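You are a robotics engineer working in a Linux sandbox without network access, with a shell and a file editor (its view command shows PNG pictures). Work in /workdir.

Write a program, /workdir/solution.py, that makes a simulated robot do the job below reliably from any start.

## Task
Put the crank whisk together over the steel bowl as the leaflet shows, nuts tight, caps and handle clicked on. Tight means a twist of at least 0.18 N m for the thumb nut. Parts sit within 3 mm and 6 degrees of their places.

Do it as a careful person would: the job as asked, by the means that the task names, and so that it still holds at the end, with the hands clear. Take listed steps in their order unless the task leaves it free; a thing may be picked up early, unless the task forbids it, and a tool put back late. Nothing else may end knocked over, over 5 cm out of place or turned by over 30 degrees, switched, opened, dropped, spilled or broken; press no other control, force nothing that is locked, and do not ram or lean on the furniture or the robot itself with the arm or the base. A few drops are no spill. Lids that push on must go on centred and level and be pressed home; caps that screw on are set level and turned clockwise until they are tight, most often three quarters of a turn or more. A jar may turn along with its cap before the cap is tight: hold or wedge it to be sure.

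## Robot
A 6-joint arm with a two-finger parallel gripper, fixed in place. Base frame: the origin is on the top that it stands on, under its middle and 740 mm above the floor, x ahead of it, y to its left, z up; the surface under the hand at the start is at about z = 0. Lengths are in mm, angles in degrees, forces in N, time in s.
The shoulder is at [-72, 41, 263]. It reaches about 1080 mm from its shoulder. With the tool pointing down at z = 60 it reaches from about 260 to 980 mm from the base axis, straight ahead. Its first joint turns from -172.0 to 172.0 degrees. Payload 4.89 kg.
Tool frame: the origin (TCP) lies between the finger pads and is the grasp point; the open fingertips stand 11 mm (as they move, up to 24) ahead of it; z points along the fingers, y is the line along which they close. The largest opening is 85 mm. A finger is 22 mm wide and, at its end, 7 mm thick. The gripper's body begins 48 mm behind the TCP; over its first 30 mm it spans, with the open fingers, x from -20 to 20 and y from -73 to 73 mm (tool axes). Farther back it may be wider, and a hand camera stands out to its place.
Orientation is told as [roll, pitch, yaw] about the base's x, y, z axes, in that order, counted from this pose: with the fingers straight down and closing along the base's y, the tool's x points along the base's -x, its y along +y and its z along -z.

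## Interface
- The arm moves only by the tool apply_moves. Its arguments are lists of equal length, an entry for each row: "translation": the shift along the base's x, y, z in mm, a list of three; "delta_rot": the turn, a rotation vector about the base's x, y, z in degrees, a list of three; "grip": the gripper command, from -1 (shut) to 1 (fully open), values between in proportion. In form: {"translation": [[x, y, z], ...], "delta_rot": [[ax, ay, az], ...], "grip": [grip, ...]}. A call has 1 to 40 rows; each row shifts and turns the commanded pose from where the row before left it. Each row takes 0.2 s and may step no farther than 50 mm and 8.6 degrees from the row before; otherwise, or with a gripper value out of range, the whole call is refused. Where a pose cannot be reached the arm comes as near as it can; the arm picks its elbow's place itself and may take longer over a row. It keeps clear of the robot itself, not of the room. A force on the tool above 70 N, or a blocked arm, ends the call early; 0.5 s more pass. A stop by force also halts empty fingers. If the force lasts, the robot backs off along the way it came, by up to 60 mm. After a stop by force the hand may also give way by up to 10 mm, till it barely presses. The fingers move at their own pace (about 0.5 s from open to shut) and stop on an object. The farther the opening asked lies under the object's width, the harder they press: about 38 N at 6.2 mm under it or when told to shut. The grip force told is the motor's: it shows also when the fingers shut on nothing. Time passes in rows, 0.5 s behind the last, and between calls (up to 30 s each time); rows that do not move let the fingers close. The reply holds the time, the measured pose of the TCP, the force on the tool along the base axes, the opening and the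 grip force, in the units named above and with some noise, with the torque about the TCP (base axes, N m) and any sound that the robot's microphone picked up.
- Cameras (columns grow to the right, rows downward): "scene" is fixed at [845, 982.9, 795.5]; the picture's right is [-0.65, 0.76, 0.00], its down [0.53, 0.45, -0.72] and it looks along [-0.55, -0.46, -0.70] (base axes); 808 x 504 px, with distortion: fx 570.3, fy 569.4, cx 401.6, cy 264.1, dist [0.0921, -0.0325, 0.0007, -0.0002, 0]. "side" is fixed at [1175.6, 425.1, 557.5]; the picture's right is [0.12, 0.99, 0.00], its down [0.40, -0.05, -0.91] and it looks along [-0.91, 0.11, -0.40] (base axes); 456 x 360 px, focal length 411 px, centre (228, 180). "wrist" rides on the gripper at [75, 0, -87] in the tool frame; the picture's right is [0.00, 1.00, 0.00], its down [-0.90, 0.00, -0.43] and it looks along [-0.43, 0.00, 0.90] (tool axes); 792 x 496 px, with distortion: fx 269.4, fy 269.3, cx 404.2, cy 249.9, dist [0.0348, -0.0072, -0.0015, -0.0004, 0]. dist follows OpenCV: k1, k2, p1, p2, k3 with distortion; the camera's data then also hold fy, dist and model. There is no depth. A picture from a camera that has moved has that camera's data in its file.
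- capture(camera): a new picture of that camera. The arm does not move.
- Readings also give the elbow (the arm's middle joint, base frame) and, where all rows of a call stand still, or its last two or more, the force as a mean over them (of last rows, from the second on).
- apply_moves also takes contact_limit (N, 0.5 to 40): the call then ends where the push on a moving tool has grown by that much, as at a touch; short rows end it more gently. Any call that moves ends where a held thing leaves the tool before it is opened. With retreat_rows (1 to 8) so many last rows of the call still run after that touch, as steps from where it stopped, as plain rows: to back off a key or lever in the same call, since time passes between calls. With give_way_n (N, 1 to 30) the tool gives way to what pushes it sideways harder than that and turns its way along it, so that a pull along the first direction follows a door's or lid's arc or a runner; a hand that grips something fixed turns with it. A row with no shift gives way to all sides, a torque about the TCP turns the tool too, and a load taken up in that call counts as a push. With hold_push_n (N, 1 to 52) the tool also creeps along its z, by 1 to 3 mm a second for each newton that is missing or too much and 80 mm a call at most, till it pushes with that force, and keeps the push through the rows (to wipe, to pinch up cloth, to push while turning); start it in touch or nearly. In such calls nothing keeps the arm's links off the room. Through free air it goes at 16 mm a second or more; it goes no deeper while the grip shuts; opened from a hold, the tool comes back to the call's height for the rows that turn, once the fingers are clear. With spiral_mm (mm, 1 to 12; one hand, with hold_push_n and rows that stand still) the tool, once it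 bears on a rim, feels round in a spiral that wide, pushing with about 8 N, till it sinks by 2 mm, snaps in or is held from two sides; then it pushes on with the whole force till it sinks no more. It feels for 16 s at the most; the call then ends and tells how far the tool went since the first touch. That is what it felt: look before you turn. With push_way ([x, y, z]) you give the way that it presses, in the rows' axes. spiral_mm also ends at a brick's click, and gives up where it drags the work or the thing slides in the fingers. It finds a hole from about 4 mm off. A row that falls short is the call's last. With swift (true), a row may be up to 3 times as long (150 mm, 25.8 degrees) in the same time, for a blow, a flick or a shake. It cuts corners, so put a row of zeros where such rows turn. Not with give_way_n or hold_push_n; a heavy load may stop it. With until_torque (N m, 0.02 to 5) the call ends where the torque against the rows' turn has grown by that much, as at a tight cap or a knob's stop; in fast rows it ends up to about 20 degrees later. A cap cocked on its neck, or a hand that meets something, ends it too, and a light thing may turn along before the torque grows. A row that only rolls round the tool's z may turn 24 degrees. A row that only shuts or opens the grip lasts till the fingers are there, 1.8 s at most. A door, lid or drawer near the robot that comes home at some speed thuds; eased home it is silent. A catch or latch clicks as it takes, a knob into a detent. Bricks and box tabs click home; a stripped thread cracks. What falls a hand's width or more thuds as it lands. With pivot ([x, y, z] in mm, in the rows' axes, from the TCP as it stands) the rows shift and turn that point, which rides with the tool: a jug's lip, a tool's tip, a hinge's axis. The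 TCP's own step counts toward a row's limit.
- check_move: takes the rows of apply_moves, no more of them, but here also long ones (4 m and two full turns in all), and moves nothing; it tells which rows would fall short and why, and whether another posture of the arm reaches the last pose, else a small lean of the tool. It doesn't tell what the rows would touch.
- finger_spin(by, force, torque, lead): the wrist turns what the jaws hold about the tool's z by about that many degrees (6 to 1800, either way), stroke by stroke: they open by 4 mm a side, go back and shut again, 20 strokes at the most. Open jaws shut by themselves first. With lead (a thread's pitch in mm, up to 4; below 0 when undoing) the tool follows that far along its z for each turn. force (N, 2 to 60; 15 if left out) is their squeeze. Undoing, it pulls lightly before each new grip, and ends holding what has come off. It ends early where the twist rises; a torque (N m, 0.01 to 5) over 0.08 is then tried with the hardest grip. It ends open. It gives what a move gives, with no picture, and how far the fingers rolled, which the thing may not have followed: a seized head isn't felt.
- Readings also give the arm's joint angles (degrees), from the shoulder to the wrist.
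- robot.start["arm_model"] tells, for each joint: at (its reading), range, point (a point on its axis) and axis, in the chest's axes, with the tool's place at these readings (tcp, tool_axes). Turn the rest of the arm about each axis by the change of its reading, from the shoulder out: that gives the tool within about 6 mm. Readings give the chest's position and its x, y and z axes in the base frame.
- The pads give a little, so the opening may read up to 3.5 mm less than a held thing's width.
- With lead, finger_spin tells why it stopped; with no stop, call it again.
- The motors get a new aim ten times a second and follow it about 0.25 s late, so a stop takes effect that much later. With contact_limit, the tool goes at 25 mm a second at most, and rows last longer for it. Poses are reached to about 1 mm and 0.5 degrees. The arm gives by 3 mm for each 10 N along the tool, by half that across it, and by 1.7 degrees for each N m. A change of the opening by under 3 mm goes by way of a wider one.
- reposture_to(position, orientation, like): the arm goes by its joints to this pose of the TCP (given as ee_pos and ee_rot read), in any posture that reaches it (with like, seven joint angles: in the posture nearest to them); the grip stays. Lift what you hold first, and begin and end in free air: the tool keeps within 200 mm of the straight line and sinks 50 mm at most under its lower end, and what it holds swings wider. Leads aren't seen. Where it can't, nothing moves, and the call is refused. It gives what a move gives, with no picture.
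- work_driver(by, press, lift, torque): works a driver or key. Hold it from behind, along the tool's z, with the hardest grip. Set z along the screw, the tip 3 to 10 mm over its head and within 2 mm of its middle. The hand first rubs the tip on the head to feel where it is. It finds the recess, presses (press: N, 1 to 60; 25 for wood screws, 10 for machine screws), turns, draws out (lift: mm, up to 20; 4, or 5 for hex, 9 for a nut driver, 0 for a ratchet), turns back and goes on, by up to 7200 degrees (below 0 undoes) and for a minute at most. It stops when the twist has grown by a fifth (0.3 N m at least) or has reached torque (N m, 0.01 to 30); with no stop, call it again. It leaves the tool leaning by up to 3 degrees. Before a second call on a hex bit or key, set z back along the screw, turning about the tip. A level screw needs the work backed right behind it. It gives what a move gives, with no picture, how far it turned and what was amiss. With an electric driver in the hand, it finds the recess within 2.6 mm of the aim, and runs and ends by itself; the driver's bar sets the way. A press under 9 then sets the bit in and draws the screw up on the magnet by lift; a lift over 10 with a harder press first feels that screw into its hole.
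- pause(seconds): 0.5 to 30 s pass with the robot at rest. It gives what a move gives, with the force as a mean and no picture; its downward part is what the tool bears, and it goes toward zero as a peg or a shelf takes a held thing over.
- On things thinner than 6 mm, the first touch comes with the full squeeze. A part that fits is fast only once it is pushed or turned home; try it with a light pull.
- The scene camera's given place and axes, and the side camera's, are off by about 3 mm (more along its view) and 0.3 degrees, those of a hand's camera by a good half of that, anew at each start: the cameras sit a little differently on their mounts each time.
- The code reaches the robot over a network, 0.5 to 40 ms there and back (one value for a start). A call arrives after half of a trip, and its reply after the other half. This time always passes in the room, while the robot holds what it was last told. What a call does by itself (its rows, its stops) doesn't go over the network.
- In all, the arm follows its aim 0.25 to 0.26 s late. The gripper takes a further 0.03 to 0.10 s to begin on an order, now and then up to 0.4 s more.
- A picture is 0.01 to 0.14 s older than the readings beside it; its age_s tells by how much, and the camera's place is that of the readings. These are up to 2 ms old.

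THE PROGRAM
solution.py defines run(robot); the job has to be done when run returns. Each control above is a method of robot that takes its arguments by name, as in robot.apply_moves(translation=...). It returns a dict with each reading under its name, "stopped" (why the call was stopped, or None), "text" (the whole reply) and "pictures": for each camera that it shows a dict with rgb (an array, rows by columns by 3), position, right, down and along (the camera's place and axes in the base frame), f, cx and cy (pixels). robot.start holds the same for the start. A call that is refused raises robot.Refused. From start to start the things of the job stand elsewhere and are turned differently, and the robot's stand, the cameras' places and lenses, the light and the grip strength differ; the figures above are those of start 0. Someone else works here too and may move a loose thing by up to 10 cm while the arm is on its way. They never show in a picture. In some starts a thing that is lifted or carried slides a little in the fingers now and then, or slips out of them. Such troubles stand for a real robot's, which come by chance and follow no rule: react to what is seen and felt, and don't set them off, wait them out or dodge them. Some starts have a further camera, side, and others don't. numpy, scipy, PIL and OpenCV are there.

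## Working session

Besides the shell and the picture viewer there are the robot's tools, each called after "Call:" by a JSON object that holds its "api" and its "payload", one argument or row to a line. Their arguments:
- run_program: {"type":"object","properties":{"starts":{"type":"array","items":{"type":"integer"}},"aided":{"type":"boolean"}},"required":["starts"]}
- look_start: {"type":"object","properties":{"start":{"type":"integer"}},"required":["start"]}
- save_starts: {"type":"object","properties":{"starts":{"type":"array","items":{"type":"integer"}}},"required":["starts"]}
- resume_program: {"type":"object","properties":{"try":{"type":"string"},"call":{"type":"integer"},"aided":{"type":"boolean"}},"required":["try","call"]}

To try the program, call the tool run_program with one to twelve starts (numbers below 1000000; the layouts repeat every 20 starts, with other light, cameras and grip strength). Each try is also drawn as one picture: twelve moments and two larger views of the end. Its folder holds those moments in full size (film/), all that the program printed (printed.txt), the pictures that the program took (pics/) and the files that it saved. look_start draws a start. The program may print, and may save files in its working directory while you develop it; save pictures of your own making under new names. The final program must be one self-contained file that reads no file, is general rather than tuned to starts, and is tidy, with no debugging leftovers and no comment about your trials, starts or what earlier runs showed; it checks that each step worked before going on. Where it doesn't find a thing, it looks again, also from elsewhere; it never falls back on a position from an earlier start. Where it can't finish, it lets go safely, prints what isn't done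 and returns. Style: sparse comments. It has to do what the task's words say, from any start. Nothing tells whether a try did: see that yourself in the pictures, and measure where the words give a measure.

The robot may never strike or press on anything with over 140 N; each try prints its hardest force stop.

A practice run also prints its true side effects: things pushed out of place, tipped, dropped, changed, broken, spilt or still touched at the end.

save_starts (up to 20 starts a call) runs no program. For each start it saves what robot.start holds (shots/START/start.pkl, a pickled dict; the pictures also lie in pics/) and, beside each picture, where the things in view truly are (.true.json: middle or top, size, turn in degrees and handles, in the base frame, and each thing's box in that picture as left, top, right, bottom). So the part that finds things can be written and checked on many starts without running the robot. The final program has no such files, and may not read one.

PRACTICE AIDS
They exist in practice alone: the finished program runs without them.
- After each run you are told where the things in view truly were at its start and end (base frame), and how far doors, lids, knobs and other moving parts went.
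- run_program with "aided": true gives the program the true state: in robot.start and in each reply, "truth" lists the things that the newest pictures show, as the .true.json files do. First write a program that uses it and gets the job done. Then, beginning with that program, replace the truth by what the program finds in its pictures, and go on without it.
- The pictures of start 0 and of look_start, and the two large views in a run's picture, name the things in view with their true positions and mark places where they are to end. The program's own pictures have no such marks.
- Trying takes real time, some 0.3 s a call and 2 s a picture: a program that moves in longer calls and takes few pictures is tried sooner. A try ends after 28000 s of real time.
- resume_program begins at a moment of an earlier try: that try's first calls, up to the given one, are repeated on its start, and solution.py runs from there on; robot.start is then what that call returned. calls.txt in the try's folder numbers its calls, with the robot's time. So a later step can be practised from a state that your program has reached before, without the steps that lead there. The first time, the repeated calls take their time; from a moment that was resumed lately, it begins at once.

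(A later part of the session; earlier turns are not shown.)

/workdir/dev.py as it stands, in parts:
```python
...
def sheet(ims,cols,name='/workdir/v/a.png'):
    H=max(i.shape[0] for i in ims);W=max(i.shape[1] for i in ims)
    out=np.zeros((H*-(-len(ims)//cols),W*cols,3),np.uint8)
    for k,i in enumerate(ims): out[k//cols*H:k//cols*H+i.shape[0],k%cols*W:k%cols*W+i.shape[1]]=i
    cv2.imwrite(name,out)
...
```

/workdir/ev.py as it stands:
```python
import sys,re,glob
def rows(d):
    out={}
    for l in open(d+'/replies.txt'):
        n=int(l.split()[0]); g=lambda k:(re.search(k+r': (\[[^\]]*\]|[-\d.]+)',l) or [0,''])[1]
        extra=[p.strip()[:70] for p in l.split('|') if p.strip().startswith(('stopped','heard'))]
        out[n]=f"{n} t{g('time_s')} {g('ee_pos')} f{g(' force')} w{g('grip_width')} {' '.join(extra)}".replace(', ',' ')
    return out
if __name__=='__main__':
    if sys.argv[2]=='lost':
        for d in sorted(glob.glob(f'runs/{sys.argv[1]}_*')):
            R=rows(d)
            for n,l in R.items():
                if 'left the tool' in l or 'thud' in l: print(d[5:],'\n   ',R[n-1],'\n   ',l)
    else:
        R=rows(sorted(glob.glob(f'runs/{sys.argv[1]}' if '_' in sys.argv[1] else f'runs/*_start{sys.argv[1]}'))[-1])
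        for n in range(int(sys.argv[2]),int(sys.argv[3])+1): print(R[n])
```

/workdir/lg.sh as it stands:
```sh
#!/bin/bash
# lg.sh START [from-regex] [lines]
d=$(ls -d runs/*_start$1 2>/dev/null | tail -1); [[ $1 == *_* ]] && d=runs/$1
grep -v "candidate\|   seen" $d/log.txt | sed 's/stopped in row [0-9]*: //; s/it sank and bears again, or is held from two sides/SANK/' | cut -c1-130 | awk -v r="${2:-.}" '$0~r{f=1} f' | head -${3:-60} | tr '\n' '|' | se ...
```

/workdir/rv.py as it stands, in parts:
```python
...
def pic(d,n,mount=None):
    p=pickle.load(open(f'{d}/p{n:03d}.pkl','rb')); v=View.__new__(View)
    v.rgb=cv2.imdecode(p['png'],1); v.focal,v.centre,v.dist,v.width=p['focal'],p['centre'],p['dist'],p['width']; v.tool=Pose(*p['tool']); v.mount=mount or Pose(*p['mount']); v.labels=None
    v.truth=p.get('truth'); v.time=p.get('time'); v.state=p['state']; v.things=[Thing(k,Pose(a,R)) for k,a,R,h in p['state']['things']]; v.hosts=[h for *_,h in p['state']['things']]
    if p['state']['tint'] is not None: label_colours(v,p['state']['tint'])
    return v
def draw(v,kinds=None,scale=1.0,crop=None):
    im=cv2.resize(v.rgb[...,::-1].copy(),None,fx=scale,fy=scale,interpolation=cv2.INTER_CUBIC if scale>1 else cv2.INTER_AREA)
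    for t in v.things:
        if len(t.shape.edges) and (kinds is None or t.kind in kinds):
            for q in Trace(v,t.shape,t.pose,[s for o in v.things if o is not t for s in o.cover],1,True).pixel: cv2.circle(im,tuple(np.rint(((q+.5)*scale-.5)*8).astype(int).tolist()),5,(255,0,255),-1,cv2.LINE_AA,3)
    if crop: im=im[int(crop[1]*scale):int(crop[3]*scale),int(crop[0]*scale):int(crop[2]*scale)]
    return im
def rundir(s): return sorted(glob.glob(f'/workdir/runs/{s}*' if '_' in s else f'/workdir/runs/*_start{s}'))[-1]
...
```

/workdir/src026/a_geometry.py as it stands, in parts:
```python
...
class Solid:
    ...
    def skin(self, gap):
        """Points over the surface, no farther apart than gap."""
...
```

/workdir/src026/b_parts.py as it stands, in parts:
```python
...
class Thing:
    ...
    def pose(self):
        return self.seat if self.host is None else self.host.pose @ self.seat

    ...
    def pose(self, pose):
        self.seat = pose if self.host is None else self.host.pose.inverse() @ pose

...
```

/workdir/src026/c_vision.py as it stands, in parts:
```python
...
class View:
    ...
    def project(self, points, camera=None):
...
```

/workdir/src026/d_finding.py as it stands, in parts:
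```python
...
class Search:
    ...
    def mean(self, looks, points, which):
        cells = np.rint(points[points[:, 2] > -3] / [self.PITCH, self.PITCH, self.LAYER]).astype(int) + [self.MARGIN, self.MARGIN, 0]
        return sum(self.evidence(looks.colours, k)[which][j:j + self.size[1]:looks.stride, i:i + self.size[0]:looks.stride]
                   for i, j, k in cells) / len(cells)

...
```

```bash
cd /workdir && ./lg.sh 4 'pic 128' 75 | cut -c1-1700; python3 - <<'E'
from rv import *
d=rundir('4'); ims=[]
for n in (103,104,107,141,142,153):
    v=pic(d,n); t=[t for t in v.things if t.kind=='nut' and t.pose.p[2]<60][0]; v.things=[t]; c=v.project(t.skin.mean(0)); x,y=np.clip(c,[45,45],[745,450]).astype(int); ims.append(draw(v,None,2.6,[x-45,y-45,x+45,y+45])[:230,:230])
    print(n,t.pose.p.round(),round(t.pose.tilt),[(q['centre'],q['tilt']) for q in v.truth if 'nut' in q['name'] and q['centre'][2]<60])
sheet(ims,6)
E
grep -A8 "drag" runs/027_start10/log.txt | head -12; python3 ev.py 027_start10 20 30
```

```text
   pic 128|in hand -0.22 0.51|pic 129|pic 130|pic 131|examine nut ((90 0.37) (90 0.31) (90 0.22) (0 0.19) (90 0.19))|askew 89.35 [0 0.2 -0.9] 0.45|plan nut 90 90 28 46 13.02 ([0 0 40.0])|pic 132|confirm [377.9 419.6 14.5] [-0.3 -0.1 0] 0.36|width 27.80 28|pic 133|held [0.5 0 0] 0.40|pic 134|in hand -0.92 0.38|pic 135|pic 136|pic 137|examine nut ((90 0.33) (90 0.31) (90 0.21) (90 0.20) (90 0.19))|askew 89.40 [0.1 0.2 -1.0] 0.44|pic 138|pic 139|pic 140|gone ()|TROUBLE no way to take it
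== nut 1 1307.50 428.63|plan nut 0 0 28 46 2.33 ([0 0 40.0])|pic 141|confirm [386.2 426.9 0] [0 0 0] 0.20|pic 142|pic 143|pic 144|gone ()|TROUBLE it is not where it was
== nut 2 1323.80 433.66|plan nut 0 0 28 46 2.33 ([0 0 40.0])|pic 145|confirm [389.2 425.0 0] [0 0 0] 0.25|pic 146|pic 147|pic 148|gone ()|TROUBLE it is not where it was
== nut 3 1341.20 438.66|plan nut 0 0 28 46 2.33 ([0 0 40.0])|pic 149|confirm [386.2 427.8 0] [0 0 0] 0.19|pic 150|pic 151|pic 152|gone ()|TROUBLE it is not where it was
== nut 4 1359.30 444.13|plan nut 0 0 28 46 2.33 ([0 0 40.0])|pic 153|confirm [386.2 428.1 0] [0 0 0] 0.19|pic 154|pic 155|pic 156|gone ()|TROUBLE it is not where it was
== nut 5 1377.40 449.36|plan nut 0 0 28 46 2.33 ([0 0 40.0])|pic 157|confirm [386.6 427.7 0] [0 0 0] 0.23|pic 158|pic 159|pic 160|gone ()|TROUBLE it is not where it was
== nut 6 1395.40 454.84|plan nut 0 0 28 46 2.33 ([0 0 40.0])|pic 161|confirm [386.0 427.5 0] [0 0 0] 0.21|pic 162|
103 [379. 416.  15.] 90 [([386.0, 419.0, 14.0], 90)]
104 [379. 416.  15.] 90 [([386.0, 419.0, 14.0], 90)]
107 [379. 417.  15.] 90 [([386.0, 419.0, 14.0], 90)]
141 [386. 427.   0.] 0 [([384.0, 424.0, 14.0], 90)]
  drag [489.9 124.8 142.3] [0.0 0.0 -1.0] [42.0 0.3 0.0] 0.00 0
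   pic 23
   pic 24
   pic 25
  measure stand [-5.1 -0.4 0.0] [0.0 0.0 -0.0] 0.72 3
  site spacer None 3.39
  site nut None 1.05
  site nut None 1.05
  site cap None 3.55
20 t168.2 [725.6 11.0 125.6] f[-0.2 -0.4 0.6] w85.3 
21 t172.3 [833.3 194.6 126.5] f[0.4 0.2 -0.8] w85.3 
22 t176.2 [857.7 216.3 125.8] f[0.4 -0.4 0.4] w85.3 
23 t181.4 [819.2 198.5 125.1] f[0.0 0.2 0.2] w85.3 
24 t200.5 [490.9 124.7 192.6] f[0.1 -0.3 0.3] w25.9 
25 t203.6 [490.2 125.3 142.3] f[-1.0 -0.6 -0.5] w25.9 
26 t204.3 [490.9 124.7 142.2] f[-0.3 -0.5 -0.3] w25.9 
27 t205.0 [490.2 125.1 142.4] f[0.1 -0.4 0.2] w25.9 
28 t205.7 [490.1 125.2 142.4] f[0.5 -0.5 -0.1] w25.9 
29 t206.4 [489.6 124.4 142.3] f[0.7 0.3 0.5] w25.9 
30 t207.3 [489.7 124.4 142.3] f[2.1 0.0 -0.3] w7.9 Traceback (most recent call last):
  File "<stdin>", line 4, in <module>
IndexError: list index out of range
```

View /workdir/v/a.png

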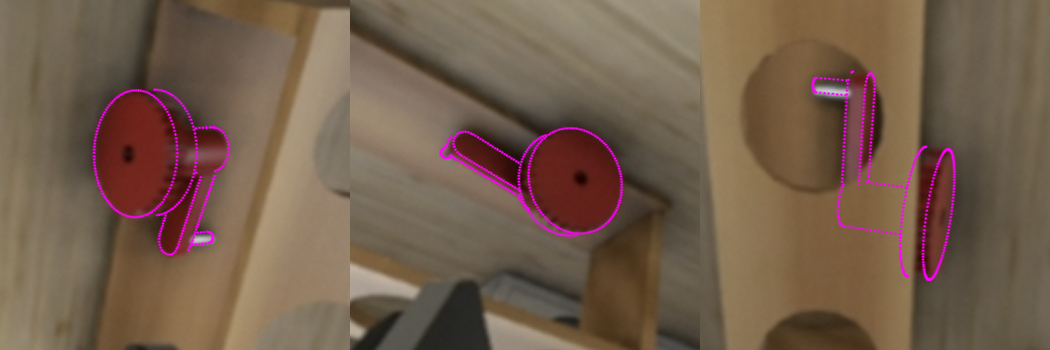

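```bash
cd /workdir && ls && wc -l src/*.py
```

```text
__pycache__
build.py
cal.py
dev.py
ed.py
ev.py
exp_rest.py
geo.py
leaf.py
lg.sh
lib0.py
lib1.py
lint.py
pics
pq.sh
pr.sh
runs
rv.py
sc.py
shots
show.py
solution.py
src
src023
src025
src026
start0
steps1.py
survey0.py
survey1.py
t1.py
t10.py
t11.py
t12.py
t13.py
t14.py
t15.py
t16.py
t17.py
t18.py
t19.py
t2.py
t20.py
t21.py
t22.py
t23.py
t24.py
t25.py
t26.py
t27.py
t28.py
t29.py
t3.py
t30.py
t31.py
t32.py
t33.py
t34.py
t35.py
t36.py
t37.py
t38.py
t39.py
t4.py
t40.py
t41.py
t42.py
t43.py
t44.py
t45.py
t46.py
t47.py
t48.py
t49.py
t5.py
t6.py
t7.py
t8.py
t9.py
topv.py
truth.py
tv.py
v
whisks.pkl
   239 src/a_geometry.py
   121 src/b_parts.py
   181 src/c_vision.py
   236 src/d_finding.py
   157 src/e_arm.py
   125 src/f_room.py
   318 src/g_scene.py
   291 src/h_plans.py
   464 src/i_job.py
    52 src/z_debug.py
  2184 total
```

```bash
cd /workdir && cat src/g_scene.py src/h_plans.py
```

```text
# ---------------------------------------------------------------- knowing the table

LARGE = ("stand", "rack", "bowl", "bridge", "leaflet")
VIVID = ("funnel", "crank", "blue cap", "gear")
STOCK = [*LARGE, "funnel", "ring", "crank", "blue cap", "handle", *2 * ["gear", "whisk", "spacer", "nut", "cap"]]


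class Scene:
    """Where the things are, and the looking that keeps this true."""

    def __init__(self, robot, arm):
        self.robot, self.arm = robot, arm
        self.lens = View(robot.start["pictures"]["wrist"], arm.tool, 85.0)
        self.mount = self.lens.mount = arm.tool.inverse() @ self.lens.fixed
        self.things, self.walls, self.unknown = [], [], []
        self.tint, self.table, self.half = None, None, None
        self.fallen = {}  # kind: the way that the axis of the missing part pointed last

    @property
    def held(self):
        return self.arm.held

    def all(self, kind):
        return [thing for thing in self.things if thing.kind == kind]

    def solids(self, *without):
        return self.walls + self.unknown + [solid for thing in self.things if thing not in (self.held, *without) for solid in thing.solids]

    def cover(self, *without):
        return [MOUNT_PLATE, *[solid for thing in self.things if thing not in without for solid in thing.cover]]

    def picture(self):
        reply = self.robot.capture(camera="wrist")
        view = View(reply["pictures"]["wrist"], self.arm.tool, self.arm.width, self.mount)
        keep(view, self, reply)  #D
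        return view if self.tint is None else label_colours(view, self.tint)

    def tolls(self, lattice):
        """What passing each node costs: an empty hand keeps high, a load low and over bare table."""
        if self.held is None:
            return np.broadcast_to(np.maximum(165 - lattice.levels, 0) / 50, lattice.nodes.shape)
        offsets = np.array([tool.R @ self.held.seat.p for tool in lattice.spine])
        ground = flat(lattice.places[:, :, 0] + offsets[:, None]).reshape(-1, 3) + 8 * Z
        deep = [MOUNT_PLATE, *(rod(100, 0, 99).moved(bowl.pose) for bowl in self.all("bowl") if bowl is not self.held)]
        risky = (Obstacles(deep).distances(ground).min(0) < 25) | (np.abs(self.table.into(ground)[:, :2]) > self.half - 70).any(1)
        crowded = Obstacles(self.solids()).distances(ground).min(0) < 25
        return (8 * risky + 1.5 * crowded).reshape(len(offsets), -1, 1) + np.abs(lattice.levels - 40) / 60

    def travel(self, goal, opening=None):
        """Takes the hand to a pose, slowly where it is tight; tells whether there was a way."""
        arm, solids = self.arm, self.solids()
        if posture(goal) is None:
            return False
        if opening is not None and (opening < arm.opening or Clearance(solids, opening).of_hand(arm.aim) > 4):
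            arm.opening = opening
        lattice = Lattice(Clearance(solids, arm.opening) if self.held is None else
                          Clearance(solids, arm.width, self.held.seat.out(skin_of(self.held.kind))), arm.aim, goal)
        way = lattice.way(self.tolls(lattice))
        if way is None or way[1].min() < 8: log("   way", way and way[1].min())  #D
        if way is None or not arm.reaches(way[0]):
            return False
        try:
            arm.follow(way[0], np.clip(1.8 * way[1], 7, 36 if self.held is None else 26))
        finally:
            if "on something outside" in (arm.reply["stopped"] or ""):
                self.walls = [Solid(wall.pose, wall.half + 25, False) for wall in self.walls]
        if opening not in (None, arm.opening):
            arm.grip(opening)
        return True

    def view_from(self, tool):
        """A list with the picture from this pose, empty if the hand does not get there."""
        try:
            return [self.picture()] if self.travel(tool, 85) else []
        except Trouble as trouble:  #D
            log("TROUBLE looking", str(trouble))  #D
            return []  #D
        except Trouble:
            return []

    def vantage(self, point, yaw, lean, distance):
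        tool = tool_pose(ZERO, yaw, lean)
        camera = tool @ self.mount
        return tool.shifted(point - camera.p - distance * (turn(10 * camera.R[:, 0]) @ camera.axis))

    def inspect(self, points, centres, distance, most, own=None, leans=(0, 25)):
        """Pictures that between them show the points from near by and from different sides."""
        options = [self.vantage(centre, yaw, lean, distance) for centre in centres for yaw in range(0, 360, 45) for lean in leans]
        options = [tool for tool in options if posture(tool) is not None]
        cover, sights, worth = self.cover(own), [], []
        for tool in options:
            self.lens.tool = tool
            offset = points - self.lens.camera.p
            sights.append(unit(offset))
            worth.append(self.lens.shows(points, cover, 25) * np.minimum(distance / norm(offset), 1) ** 2)
        sights, worth, views = np.array(sights), np.array(worth), []
        clearance = Clearance(self.solids(), 85)
        while len(views) < most and worth.any():
            now = posture(self.arm.aim)
            trips = [0 if now is None else np.abs(posture(tool) - now).max() for tool in options]
            best = np.argmax(worth.sum(1) / (1 + np.array(trips) / 600))
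            seen = self.view_from(options[best]) if clearance.strain([options[best]]) < 1.2 else []
            if seen:
                views += seen
                worth *= 1 - worth[best] * (0.4 + 0.6 * np.exp(((sights * sights[best]).sum(-1) - 1) / 0.1))
            worth[best] = 0
        return views

    def overview(self):
        """High pictures round the place that the scene camera looks at."""
        camera = View(self.robot.start["pictures"]["scene"]).camera
        middle = camera.p - camera.axis * camera.p[2] / camera.axis[2]
        offset = flat(middle - SHOULDER)
        over = flat(SHOULDER) + unit(offset) * np.clip(norm(offset), 480, 620) + 420 * Z
        if not self.things:
            self.arm.follow([self.arm.aim.shifted(max(420 - self.arm.aim.p[2], 0) * Z)], 36)
        views = [view for yaw in (-135, -45, 45, 135) for view in self.view_from(tool_pose(over, bearing(offset) + yaw, 5))]
        if not views:
            raise Trouble("no way to a place to look from")
        self.tint = table_tint(views, middle) if self.tint is None else self.tint
        views = [label_colours(view, self.tint) for view in views]
        for name in {"scene", "side"} & set(self.robot.start["pictures"]):
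            view = View(self.robot.capture(camera=name)["pictures"][name])
            views.append(label_colours(view, table_tint([view], middle)))
        if self.table is None:
            self.table, self.half = Search(views, Pose(middle), (950, 950)).table()
        return views

    def raise_walls(self):
        """The room's walls stand at the table's edges behind the leaflet, where a sill juts out, and behind the bowl."""
        for thing in self.all("leaflet") + self.all("bowl"):
            place = self.table.into(thing.pose.p)[:2]
            axis = np.argmin(self.half - np.abs(place)) if not self.walls else 1 - axis
            spans = [(-1500, 1500), (-1500, 1500), (-100, 1500)]
            spans[axis] = sorted(np.sign(place[axis]) * (self.half[axis] + np.array([-30 * (thing.kind == "leaflet"), 300])))
            self.walls.append(box(*spans).moved(self.table))

    def survey(self):
        views = self.overview()
        self.identify(Search(views, self.table, self.half), LARGE)
        if self.missing(LARGE):
            views += self.inspect_all(views, [])
            self.identify(Search(views, self.table, self.half, self.things), LARGE)
        if self.missing(("stand", "bowl", "bridge")):
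            raise Trouble(f"not found: {', '.join(self.missing(LARGE))}")
        self.raise_walls()
        views += self.inspect_all(views, self.things)
        for attempt in range(3):
            bridge = self.loose("bridge")[0]
            close = self.inspect(bridge.pose.out(frame_of(60, 29, 12)), [bridge.pose.out(12 * Z)], 205, 4)
            if self.refine(bridge, close[-1:], 10) > 0.25:
                break
            self.seek(bridge)
        close = [view for view in close if (likeness(bridge, [view], self.cover(bridge)) or 0) > 0.7]
        self.refine(bridge, close)
        calibrate(self.mount, [view for view in views[::2] + close if view.tool], [bridge, *self.all("stand")])
        log("mount", self.mount.p)  #D
        for thing in self.things:
            if thing is not bridge:
                self.refine(thing, views + close, 12)
        self.identify(Search(views + close, self.table, self.half, self.things))
        for whisk in self.all("whisk"):
            self.refine(whisk, self.look_at(whisk), 6)

    def inspect_all(self, views, known):
        """Closer pictures of every place that the given views do not show to be bare."""
        points = Search(views, self.table, self.half, known).doubtful()
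        points = points[Obstacles([MOUNT_PLATE, *self.solids()]).distances(points).min(0) > 8]
        self.unknown = [box((-1500, 1500), (-1500, 1500), (0, 150))]
        try:
            return self.inspect(points, np.unique(np.round(points / [130, 130, 10]), axis=0) * [130, 130, 10], 350, 8)
        finally:
            self.unknown = []

    def missing(self, kinds=STOCK):
        return [kind for kind in dict.fromkeys(kinds) if len(self.all(kind)) < STOCK.count(kind)]

    def refine(self, thing, views, search=0.0, doubt=10.0):
        """Fits a thing that rests on the table to the nearest views; returns the share of its outline that is matched."""
        middle = thing.pose.out(LOOKS[thing.kind].inner)
        cover = self.cover(thing)
        views = [view for view in views if view.shows(middle, cover).mean() > 0.3]
        blur = [norm(view.camera.p - thing.pose.p) / view.focal[0] * (1 if view.tool else 3) for view in views]
        views = [views[i] for i in np.argsort(blur)[:5] if blur[i] < min(blur) + 1.2]
        if not views or not len(thing.shape.edges):
            return 0.0
        turns = 60 < thing.pose.tilt < 150 or thing.kind in ("stand", "rack", "bridge", "crank")
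        if thing.kind == "whisk" and len(views) > 2:
            pose, matched = self.fit_whisk(thing, views, cover, search)
        else:
            pose, matched = fit(thing.shape, thing.pose, views, SLIDE_TURN if turns else SLIDE, cover, search, doubt=doubt)
        if thing.kind == "crank" and pose.tilt < 10:
            pose = fit(LEVER, pose, views, TURN, cover, 10, True)[0]
            pose, matched = fit(thing.shape, pose, views, SLIDE_TURN, cover, doubt=2)
        if matched > 0.25:
            thing.pose = pose
        return matched

    @staticmethod
    def fit_whisk(thing, views, cover, search):
        """A whisk may lean on something or hang; most often it lies flat, which is told more exactly."""
        pose, matched = fit(thing.shape, thing.pose, views, np.r_[SHIFT, swings(*thing.pose.R.T[:2])], cover, search)
        if pose.tilt > 70 and pose.p[2] < 36:
            lying = Pose(flat(pose.p) + whisk_height(LYING) * Z, resting("whisk", LYING, bearing(pose.axis)).R)
            lying, share = fit(thing.shape, lying, views, SLIDE_TURN, cover, 3)
            log("   whisk", pose.tilt, pose.p[2], matched, share)  #D
            if share > matched - 0.08:
                return lying, share
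        return pose, matched

    def look_at(self, thing, distance=200):
        """Close pictures of a thing; from farther off and more aslant where the hand has no room."""
        points, views = thing.pose.out(thing.shape.edges[::4, 0]), []
        for scale, leans in ((1, (0, 25)), (1.4, (0, 25, 45)), (2, (-15, 10, 35, 55))):
            if len(views) < 2:
                views += self.inspect(points, [points.mean(0)], scale * distance, 3 - len(views), thing, leans)
        return views

    def measure(self, thing, ways, poses=None, shape=None, search=4.0):
        """Fits a thing, from the likeliest of some poses, to close pictures from several sides; tells whether they show it."""
        views, cover = self.look_at(thing), self.cover(thing)
        fits = [fit(shape or thing.shape, pose, views, ways, cover, search, True) for pose in poses or [thing.pose] if views]
        pose, matched = max(fits, key=lambda item: item[1], default=(None, 0.0))
        log("  measure", thing.kind, views and pose.p - thing.pose.p, views and turn_vector(pose.R @ thing.pose.R.T), matched, len(views))  #D
        if matched > 0.3:
            thing.pose = pose
        return matched > 0.3

    def examine(self, thing, axis):
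        """Finds out how a part lies that may have tumbled; in doubt its axis is taken to point as it did."""
        views, cover = self.look_at(thing, 170), self.cover(thing)
        place = flat(thing.skin.mean(0)) + self.level_under(thing) * Z
        fits = [fit(thing.shape, rest.shifted(place), views, SLIDE_TURN, cover, 8) for rest in tumbles(thing.kind) if views]
        log("  examine", thing.kind, [(pose.tilt, m) for pose, m in sorted(fits, key=lambda item: -item[1])[:5]])  #D
        pose, matched = max(fits, key=lambda item: item[1] + 0.04 * item[0].axis @ axis, default=(None, 0.0))
        if len(views) > 1 and matched < 0.6:
            askew, share = fit(thing.shape, pose, views, np.r_[SHIFT, swings(X, Y, Z)], cover, 4)
            log("   askew", askew.tilt, askew.p - pose.p, share)  #D
            pose, matched = (askew, share) if share > matched + 0.12 else (pose, matched)
        found = matched > (0.18 if thing.kind in VIVID else 0.33)
        if found:
            thing.pose, thing.fell = pose, True
        return found

    def level_under(self, thing):
        """The height of the nearest level surface under a part's middle."""
        middle = thing.skin.mean(0)
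        tops = [solid.pose.p[2] + solid.half[2] for other in self.things if other.kind in ("stand", "rack", "bridge") and other is not thing
                for solid in other.solids if not solid.round and Obstacles([solid]).gap(flat(middle)[None] + solid.pose.p[2] * Z) < 2]
        return max((top for top in tops if top < middle[2]), default=0.0)

    def candidates(self, search, kind, tumbled):
        if not tumbled:
            return search.candidates(kind, LOOKS[kind].rests, 10 if kind == "whisk" else 4)
        found = [(thing, level) for level in (0, 18, 112, 145) for thing in search.candidates(
            kind, [rest.shifted(level * Z) for rest in tumbles(kind)], 10 if kind == "whisk" else 3)]
        return sorted((thing for thing, level in found if abs(self.level_under(thing) - level) < 12), key=lambda thing: -thing.score)

    def best_match(self, search, kind, tumbled):
        """The likeliest thing of a kind, fitted to the pictures, and how sure it is."""
        best, surest = None, 0.0
        for thing in self.candidates(search, kind, tumbled):
            matched = 0.6 if kind == "leaflet" else self.refine(thing, search.views, 12 if kind in LARGE else 6)
< truncated lines 266-337 >
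...ne = tool_pose(ZERO, yaw, lean), np.sin(np.radians(lean))
    tips = centre + (floor + 11 * abs(sine)) * Z + 12 * sine * heading(yaw)
    return grips_at(tool.shifted(tips - tip_ahead(width) * tool.axis), width, cost + abs(lean) / 12 + (lean > 0) * lean / 60)


def rolled(grip, roll):
    """The same grip from a hand that leans sideways."""
    tips = Pose(grip.tool.out(tip_ahead(grip.width) * Z))
    tool = tips @ Pose(ZERO, turn(roll * heading(bearing(grip.tool.R[:, 1]) + 90))) @ tips.inverse() @ grip.tool
    lowest = tool.out(hand_skin(round(grip.opening))[0])[:, 2].min()
    return grip._replace(tool=tool.shifted(max(1.5 - lowest, 0) * Z), cost=grip.cost + MAKESHIFT + abs(roll) / 4)


def small_grips(width, floor, top_width, top_floor):
    plain = [grip for lean in LEANS for grip in pinch(width, floor, lean)]
    high = [grip for lean in LEANS for grip in pinch(top_width, top_floor, lean, cost=MAKESHIFT)]
    return plain + high + [rolled(grip, roll) for grip in plain + high if grip.opening < grip.width + 11 for roll in (-20, -10, 10, 20)]


def whisk_grips():
    def across(z, lean, width, beyond, cost):
        tool = tool_pose(z * Z, 0, lean)
        return grips_at(tool.shifted((beyond - tip_ahead(width)) * tool.axis), width, MAKESHIFT + cost + abs(abs(lean) - 90) / 20)

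    slants = (0, 15, -15, 30, -30, 45, -45, 60, -60, 75, -75, 90, 110, 130)
    return ([grip for lean in slants for grip in pinch(9, 5.5 + max(lean - 90, 0) * 0.45, lean, cost=-abs(lean) / 20)]
            + [grip for lean in slants[:9] for grip in pinch(7, 17, lean, cost=6)]
            + [grip for lean in (45, 60, 75, 90, 105, 120, 135) for side in (-1, 1) for grip in across(-31, side * lean, 7, 9, 0)]
            + [grip for lean in range(-120, 121, 15) for grip in across(1, lean, 50, 8, 3)]
            + [grip for lean in (45, 60, 75, 90, 105, 120, 135) for side in (-1, 1) for grip in across(-79, side * lean, 33, 8, 8)])


def rim_grip(lean, side):
    tool = Pose([98.5, 0, 103], turn(12 * Y) @ tool_pose(ZERO, 90 * side, lean).R)
    return Grip(tool, 2, 38, abs(lean) / 8)


def all_grips(kind):
    if kind == "ring":
        return [grip for lean in LEANS for yaw in (90, -90) for grip in pinch(12, 6, lean, yaw, 50 * X)]
    if kind == "bowl":
        return [rim_grip(lean, side) for lean in LEANS[:9] for side in (-1, 1)]
    if kind == "bridge":
        holes = [tool_pose(27 * Z, yaw) for yaw in (90, -90)]
        return ([Grip(tool, 41.5, 62, 0) for tool in holes]
                + [grip for lean in LEANS[:9] for yaw in range(0, 360, 45)
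                   for grip in pinch(8, 30, lean, yaw, cost=5 if yaw % 180 == 90 else MAKESHIFT)])
    if kind == "crank":
        return ([grip for lean in LEANS for yaw in (0, 180) for grip in pinch(21.5, 16, lean, yaw)]
                + [grip for lean in LEANS for yaw in (45, 135, 225, 315) for grip in pinch(55, 2.5, lean, yaw, cost=MAKESHIFT)]
                + [grip for lean in LEANS for yaw in range(0, 360, 30) for grip in pinch(6, 48, lean, yaw, CRANK_ARM * X, 2 * MAKESHIFT)])
    if kind == "funnel":
        return [grip for lean in LEANS for grip in pinch(58, 48, lean)]
    if kind == "whisk":
        return whisk_grips()
    return small_grips(*{"spacer": (22, 19, 22, 29), "nut": (28, 4.5, 28, 9), "gear": (27, 2.5, 18, 11), "cap": (16, 2.5, 16, 6),
                         "handle": (22.5, 14, 23, 23), "blue cap": (21, 2.5, 21, 7)}[kind])


HOLLOW = ("ring", "bowl", "bridge")
GIRTHS = {"spacer": [(22, 24)], "nut": [(28, 10)], "gear": [(27, 5), (18, 14)], "cap": [(16, 8)], "handle": [(23, 22)], "blue cap": [(21, 9)],
          "funnel": [(58, 57), (21, 12)], "crank": [(55, 5), (21.5, 23)]}
LENGTHS = {"spacer": 40, "nut": 16, "gear": 18, "cap": 13, "handle": 35, "blue cap": 15, "funnel": 63, "crank": 48}


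def symmetries(kind):
    return [Pose()] if kind in ("bridge", "crank") else spins(10)


def workable(kind, grips):
    """The grips in which the hand keeps off the part itself, the best first."""
    own = Obstacles(SHAPES[kind].solids)

    def clear(grip):
        fingers, hand = (grip.tool.out(points) for points in hand_skin(round(grip.opening)))
        return kind in HOLLOW or min(own.gap(fingers), own.gap(hand)) > 0.3

    return sorted(filter(clear, grips), key=lambda grip: grip.cost)


@functools.lru_cache(maxsize=None)
def upright_grips(kind):
    return workable(kind, all_grips(kind))


def tipped(thing):
    return thing.kind in TILTS and thing.pose.tilt > 30


def grips_of(thing):
    """A part that has tipped over is taken aslant, so that it can be turned up again."""
    if not tipped(thing):
        return upright_grips(thing.kind)
    level, length, grips = thing.skin[:, 2].min(), LENGTHS[thing.kind], []
    holds = [(width, z, 0, 2 * rank + MAKESHIFT * (thing.kind != "funnel")) for rank, (width, z) in enumerate(GIRTHS[thing.kind])]
    if thing.pose.tilt < 140:
        holds.append((length, length / 2, 90, 1.5 * MAKESHIFT))
    for width, z, across, cost in holds:
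        centre = thing.pose.out(z * Z)
        for yaw, lean in itertools.product((across, across + 180), (0, 15, -15, 30, -30, 38, -38, 45, -45, 55, -55, -70)):
            grips += pinch(width, max(level + 1.5, centre[2] - 9), lean, bearing(thing.pose.axis) + yaw, flat(centre), cost)
    return workable(thing.kind, [grip._replace(tool=thing.pose.inverse() @ grip.tool) for grip in grips])


def easiest_way_in(clearance, tool, thing=None):
    """The strain of the best straight way for the open hand to a pose at a thing, and where that way begins."""
    if clearance.strain([tool]) == np.inf:
        return np.inf, HOVER * Z
    y = tool.R[:, 1]
    ways = [-tool.axis, unit(Z - y[2] * y)]
    if thing is not None and thing.kind not in HOLLOW:
        own = Obstacles(thing.solids)
        ways += [way for way in (turn(angle * y) @ ways[1] for angle in (25, -25, 50, -50, 75, -75))]
        ways = ways[:1] + [way for way in ways[1:] if all(own.gap(tool.shifted(step * way).out(points)) > 0.3 for step in (6, 15, 30)
                                                          for points in (clearance.fingers, clearance.hand))]
    best = np.inf, HOVER * ways[0]
    for cost, way in [(0.3 * rank, HOVER * way) for rank, way in enumerate(ways)] + [(2, 0.6 * HOVER * ways[0])]:
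        if best[0] > cost + 1:
            strain = cost + clearance.strain([tool.shifted(share * way) for share in (1, 0.6, 0.3, 0.1, 0)])
            best = min(best, (strain, way), key=lambda item: item[0])
    return best


class Lifts:
    """Ways to take a thing out from among its neighbours without catching them, each a list of shifts."""
    ASIDE = [[reach * heading(angle) + up * Z, reach * heading(angle) + 70 * Z]
             for reach, up in ((14, 12), (25, 4), (45, 4), (80, 4)) for angle in range(0, 360, 30)]

    def __init__(self, thing, others):
        self.points = thing.skin
        hangs = thing.pose.p[2] > 80 and thing.pose.tilt < 9
        rise = (125 if hangs else 70) if thing.kind == "whisk" else 70 if hangs else 40
        self.ways = [[rise * Z]] + ([] if hangs else self.ASIDE)
        self.around = Obstacles([solid for other in others for solid in other.solids
                                 if not hangs and Obstacles([solid]).gap(self.points) > -9])
        self.least, self.verdicts = min(self.around.gap(self.points), 1.5) - 1.2, {}

    def __iter__(self):
        for index, shifts in enumerate(self.ways):
            if index not in self.verdicts:
                steps = np.vstack([np.linspace(a, b, int(norm(b - a) / 4) + 2)[1:] for a, b in zip([ZERO, *shifts], shifts)])
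                self.verdicts[index] = all(self.around.gap(self.points + step) > self.least for step in steps)
            if self.verdicts[index]:
                yield shifts


def passing(tool, shifts):
    return [tool.shifted(a + share * (b - a)) for a, b in zip([ZERO, *shifts], shifts) for share in (0.25, 0.5, 0.75, 1)]


def ranked(clearance, poses, grasp, slant=0.0):
    """The poses of a part at which the hand has room for this grasp, each with its strain, the easiest first."""
    found = []
    for pose in poses:
        tool = pose @ grasp
        strain = clearance.strain([tool]) if tool.axis[2] < -0.05 else np.inf
        if strain < np.inf:
            found.append((strain + abs(posture(tool)[5]) / 300 + slant * abs(tool.R[2, 1]), pose))
    return sorted(found, key=lambda item: item[0])


def placings(scene, thing, grasp, opening, seats, entry, turning, most):
    """The poses of the part at which it can be set down and let go, each with its strain, the easiest first."""
    clearance, found = Clearance(scene.solids(thing), opening), []
    for strain, pose in ranked(clearance, [seat @ spin for seat in seats for spin in symmetries(thing.kind)], grasp, 3):
        tool = pose @ grasp
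        strain += clearance.strain([tool.shifted(rise * Z) for rise in (entry + POISE + 5, entry / 2 + 10, 8)])
        if strain < np.inf and turning:
            strain += clearance.strain([pose @ upright(ZERO, angle) @ grasp for angle in np.linspace(-turning, turning, 7)])
        if strain < np.inf:
            strain += easiest_way_in(clearance, tool)[0]
        if strain < np.inf:
            found.append((strain / 2, pose))
        if len(found) == most:
            break
    return sorted(found, key=lambda item: item[0])


def choose(scene, thing, grips, seats, entry=0.0, turning=0.0, barred=(), without=()):
    """The best way to take a thing with one of the grips so that it can be set on one of the seats, or None."""
    others = [other for other in scene.things if other not in (thing, *without)]
    solids, cover, ways_up, best = scene.solids(thing, *without), scene.cover(thing, *without), Lifts(thing, others), None
    for grip in grips:
        if not any(ways_up) or best and grip.cost + 1.5 >= best.cost:
            break
        opened, shut, takes = Clearance(solids, grip.opening), Clearance(solids, grip.width), []
        for strain, pose in ranked(opened, [thing.pose @ spin for spin in symmetries(thing.kind)], grip.tool, 3 * (thing.kind != "bowl")):
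            tool = pose @ grip.tool
            if any(alike(tool, other) for other in barred):
                continue
            way_in, back = easiest_way_in(opened, tool, thing)
            lift = way_in < np.inf and next((shifts for shifts in ways_up if shut.strain(passing(tool, shifts)) < np.inf), None)
            if lift:
                blind = hidden_by(cover, thing.pose.out(LOOKS[thing.kind].inner), (tool.shifted(back) @ scene.mount).p).mean()
                takes.append((grip.cost + 0.7 * (strain + way_in) + 3 * blind + len(lift) - 1, thing.pose.inverse() @ pose, back, lift))
            if len(takes) == 4:
                break
        if takes:
            cost, spin, back, lift = min(takes, key=lambda take: take[0])
            if not best or cost < best.cost:
                places = placings(scene, thing, grip.tool, grip.width + 10, seats, entry, turning, 2)
                if places:
                    best = cheapest([best, Plan(thing, grip, spin, back, lift, cost + 0.5 * places[0][0])])
    return best


def cheapest(plans):
    return min(filter(None, plans), key=lambda plan: plan.cost, default=None)


def alike(a, b):
    return norm(a.p - b.p) < 25 and norm(turn_vector(a.R @ b.R.T)) < 20


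def righted(kind, tilt):
    """The tilt at which to set a part down: one that has tipped over is turned up by a quarter turn."""
    return LYING if kind == "whisk" else tilt - 90 if tilt > 110 else 0


def free_spots(scene, thing, tilt, roll):
    """Poses on bare table, in easy reach, for setting a part down."""
    points = scene.table.out(sheet_of(*[(90 - half, half - 90) for half in scene.half], 15, 35))
    room = Obstacles([MOUNT_PLATE, *scene.solids(thing)]).distances(points).min(0)
    radius = norm(flat(points - SHOULDER))
    worth = np.minimum(room, 130) - 0.5 * np.maximum(np.abs(radius - 580) - 130, 0) - 0.03 * norm(points - thing.pose.p)
    yaws = (90, 150, 30) if 10 < tilt < 170 else range(0, 360, 45) if thing.kind in ("crank", "bridge") else [0]
    spots = []
    for _ in range(2):
        best = flat(points[worth.argmax()])
        worth[norm(flat(points) - best) < 90] = -np.inf
        spots += [resting(thing.kind, tilt, bearing(SHOULDER - best) + yaw, roll).shifted(best + 10 * thing.fell * Z) for yaw in yaws]
    return spots


def hold_on(scene, thing, last):
    """A grip, in the room's axes, on a part that is built in: the last one if the hand still has room for it."""
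    clearance = Clearance(scene.solids(thing), last.opening)

    def strain(grip):
        return clearance.strain([grip.tool.shifted(-50 * grip.tool.axis), grip.tool])

    others = [grip._replace(tool=thing.pose @ spin @ grip.tool) for grip in upright_grips(thing.kind)[:6] for spin in symmetries(thing.kind)]
    return last if strain(last) < 3 else min(last, *others, key=strain)


def nut_room(scene, stand_pose):
    """How much room the arm has for turning the nuts of a stand at this pose."""
    clearance = Clearance(scene.walls, 42)
    return min(max(min(clearance.gap(tool_pose(stand_pose.out([side * POST, 0, z]), yaw + swing)) for z in (173, 218) for swing in (-90, 0, 90))
                   for yaw in range(0, 360, 45)) for side in (-1, 1))


def way_to_drag(scene, stand, home):
    """If the stand's nuts cannot be turned: a grip on a stud, a pose near home to pull it to, and the parts in the way."""
    room, best = nut_room(scene, stand.pose), None
    if room > 4:
        return None
    fixed, clearance = Obstacles([MOUNT_PLATE, *scene.walls]), Clearance(scene.solids(stand), 26)
    for side, angle, reach in itertools.product((-1, 1), range(-90, 91, 30), (25, 42, 60, 75)):
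        lead, trail = stand.pose.out(side * np.array([POST * X + reach * heading(angle), -POST * X]))
        goal = upright(lead - POST * unit(lead - trail), bearing(side * (lead - trail)))
        swept = np.vstack([pose.out(skin_of("stand")) for pose in line(stand.pose, goal)])
        if norm(goal.p - home.p) > 44 or abs(wrap(goal.yaw - home.yaw)) > 22 or fixed.gap(swept) < 4:
            continue
        met = [thing for thing in scene.things if thing is not stand and Obstacles(thing.solids).gap(swept) < 4]
        gain = min(nut_room(scene, goal), 20) - reach / 15 - abs(angle) / 45 - sum(5 if thing.kind in JOINTS else np.inf for thing in met)
        for lean, yaw in itertools.product((0, 15, -15, 30, -30), range(0, 360, 45)) if gain > room else ():
            grip = pinch(8, 118, lean, yaw, side * POST * X)[0]
            ends = [pose @ grip.tool for pose in (stand.pose, goal)]
            worth = gain - grip.cost - clearance.strain([ends[0].shifted(-50 * ends[0].axis), *ends, ends[1].shifted(-50 * ends[1].axis)])
            if worth > room:
                room, best = worth, (grip._replace(tool=ends[0]), goal, met)
    return best
```

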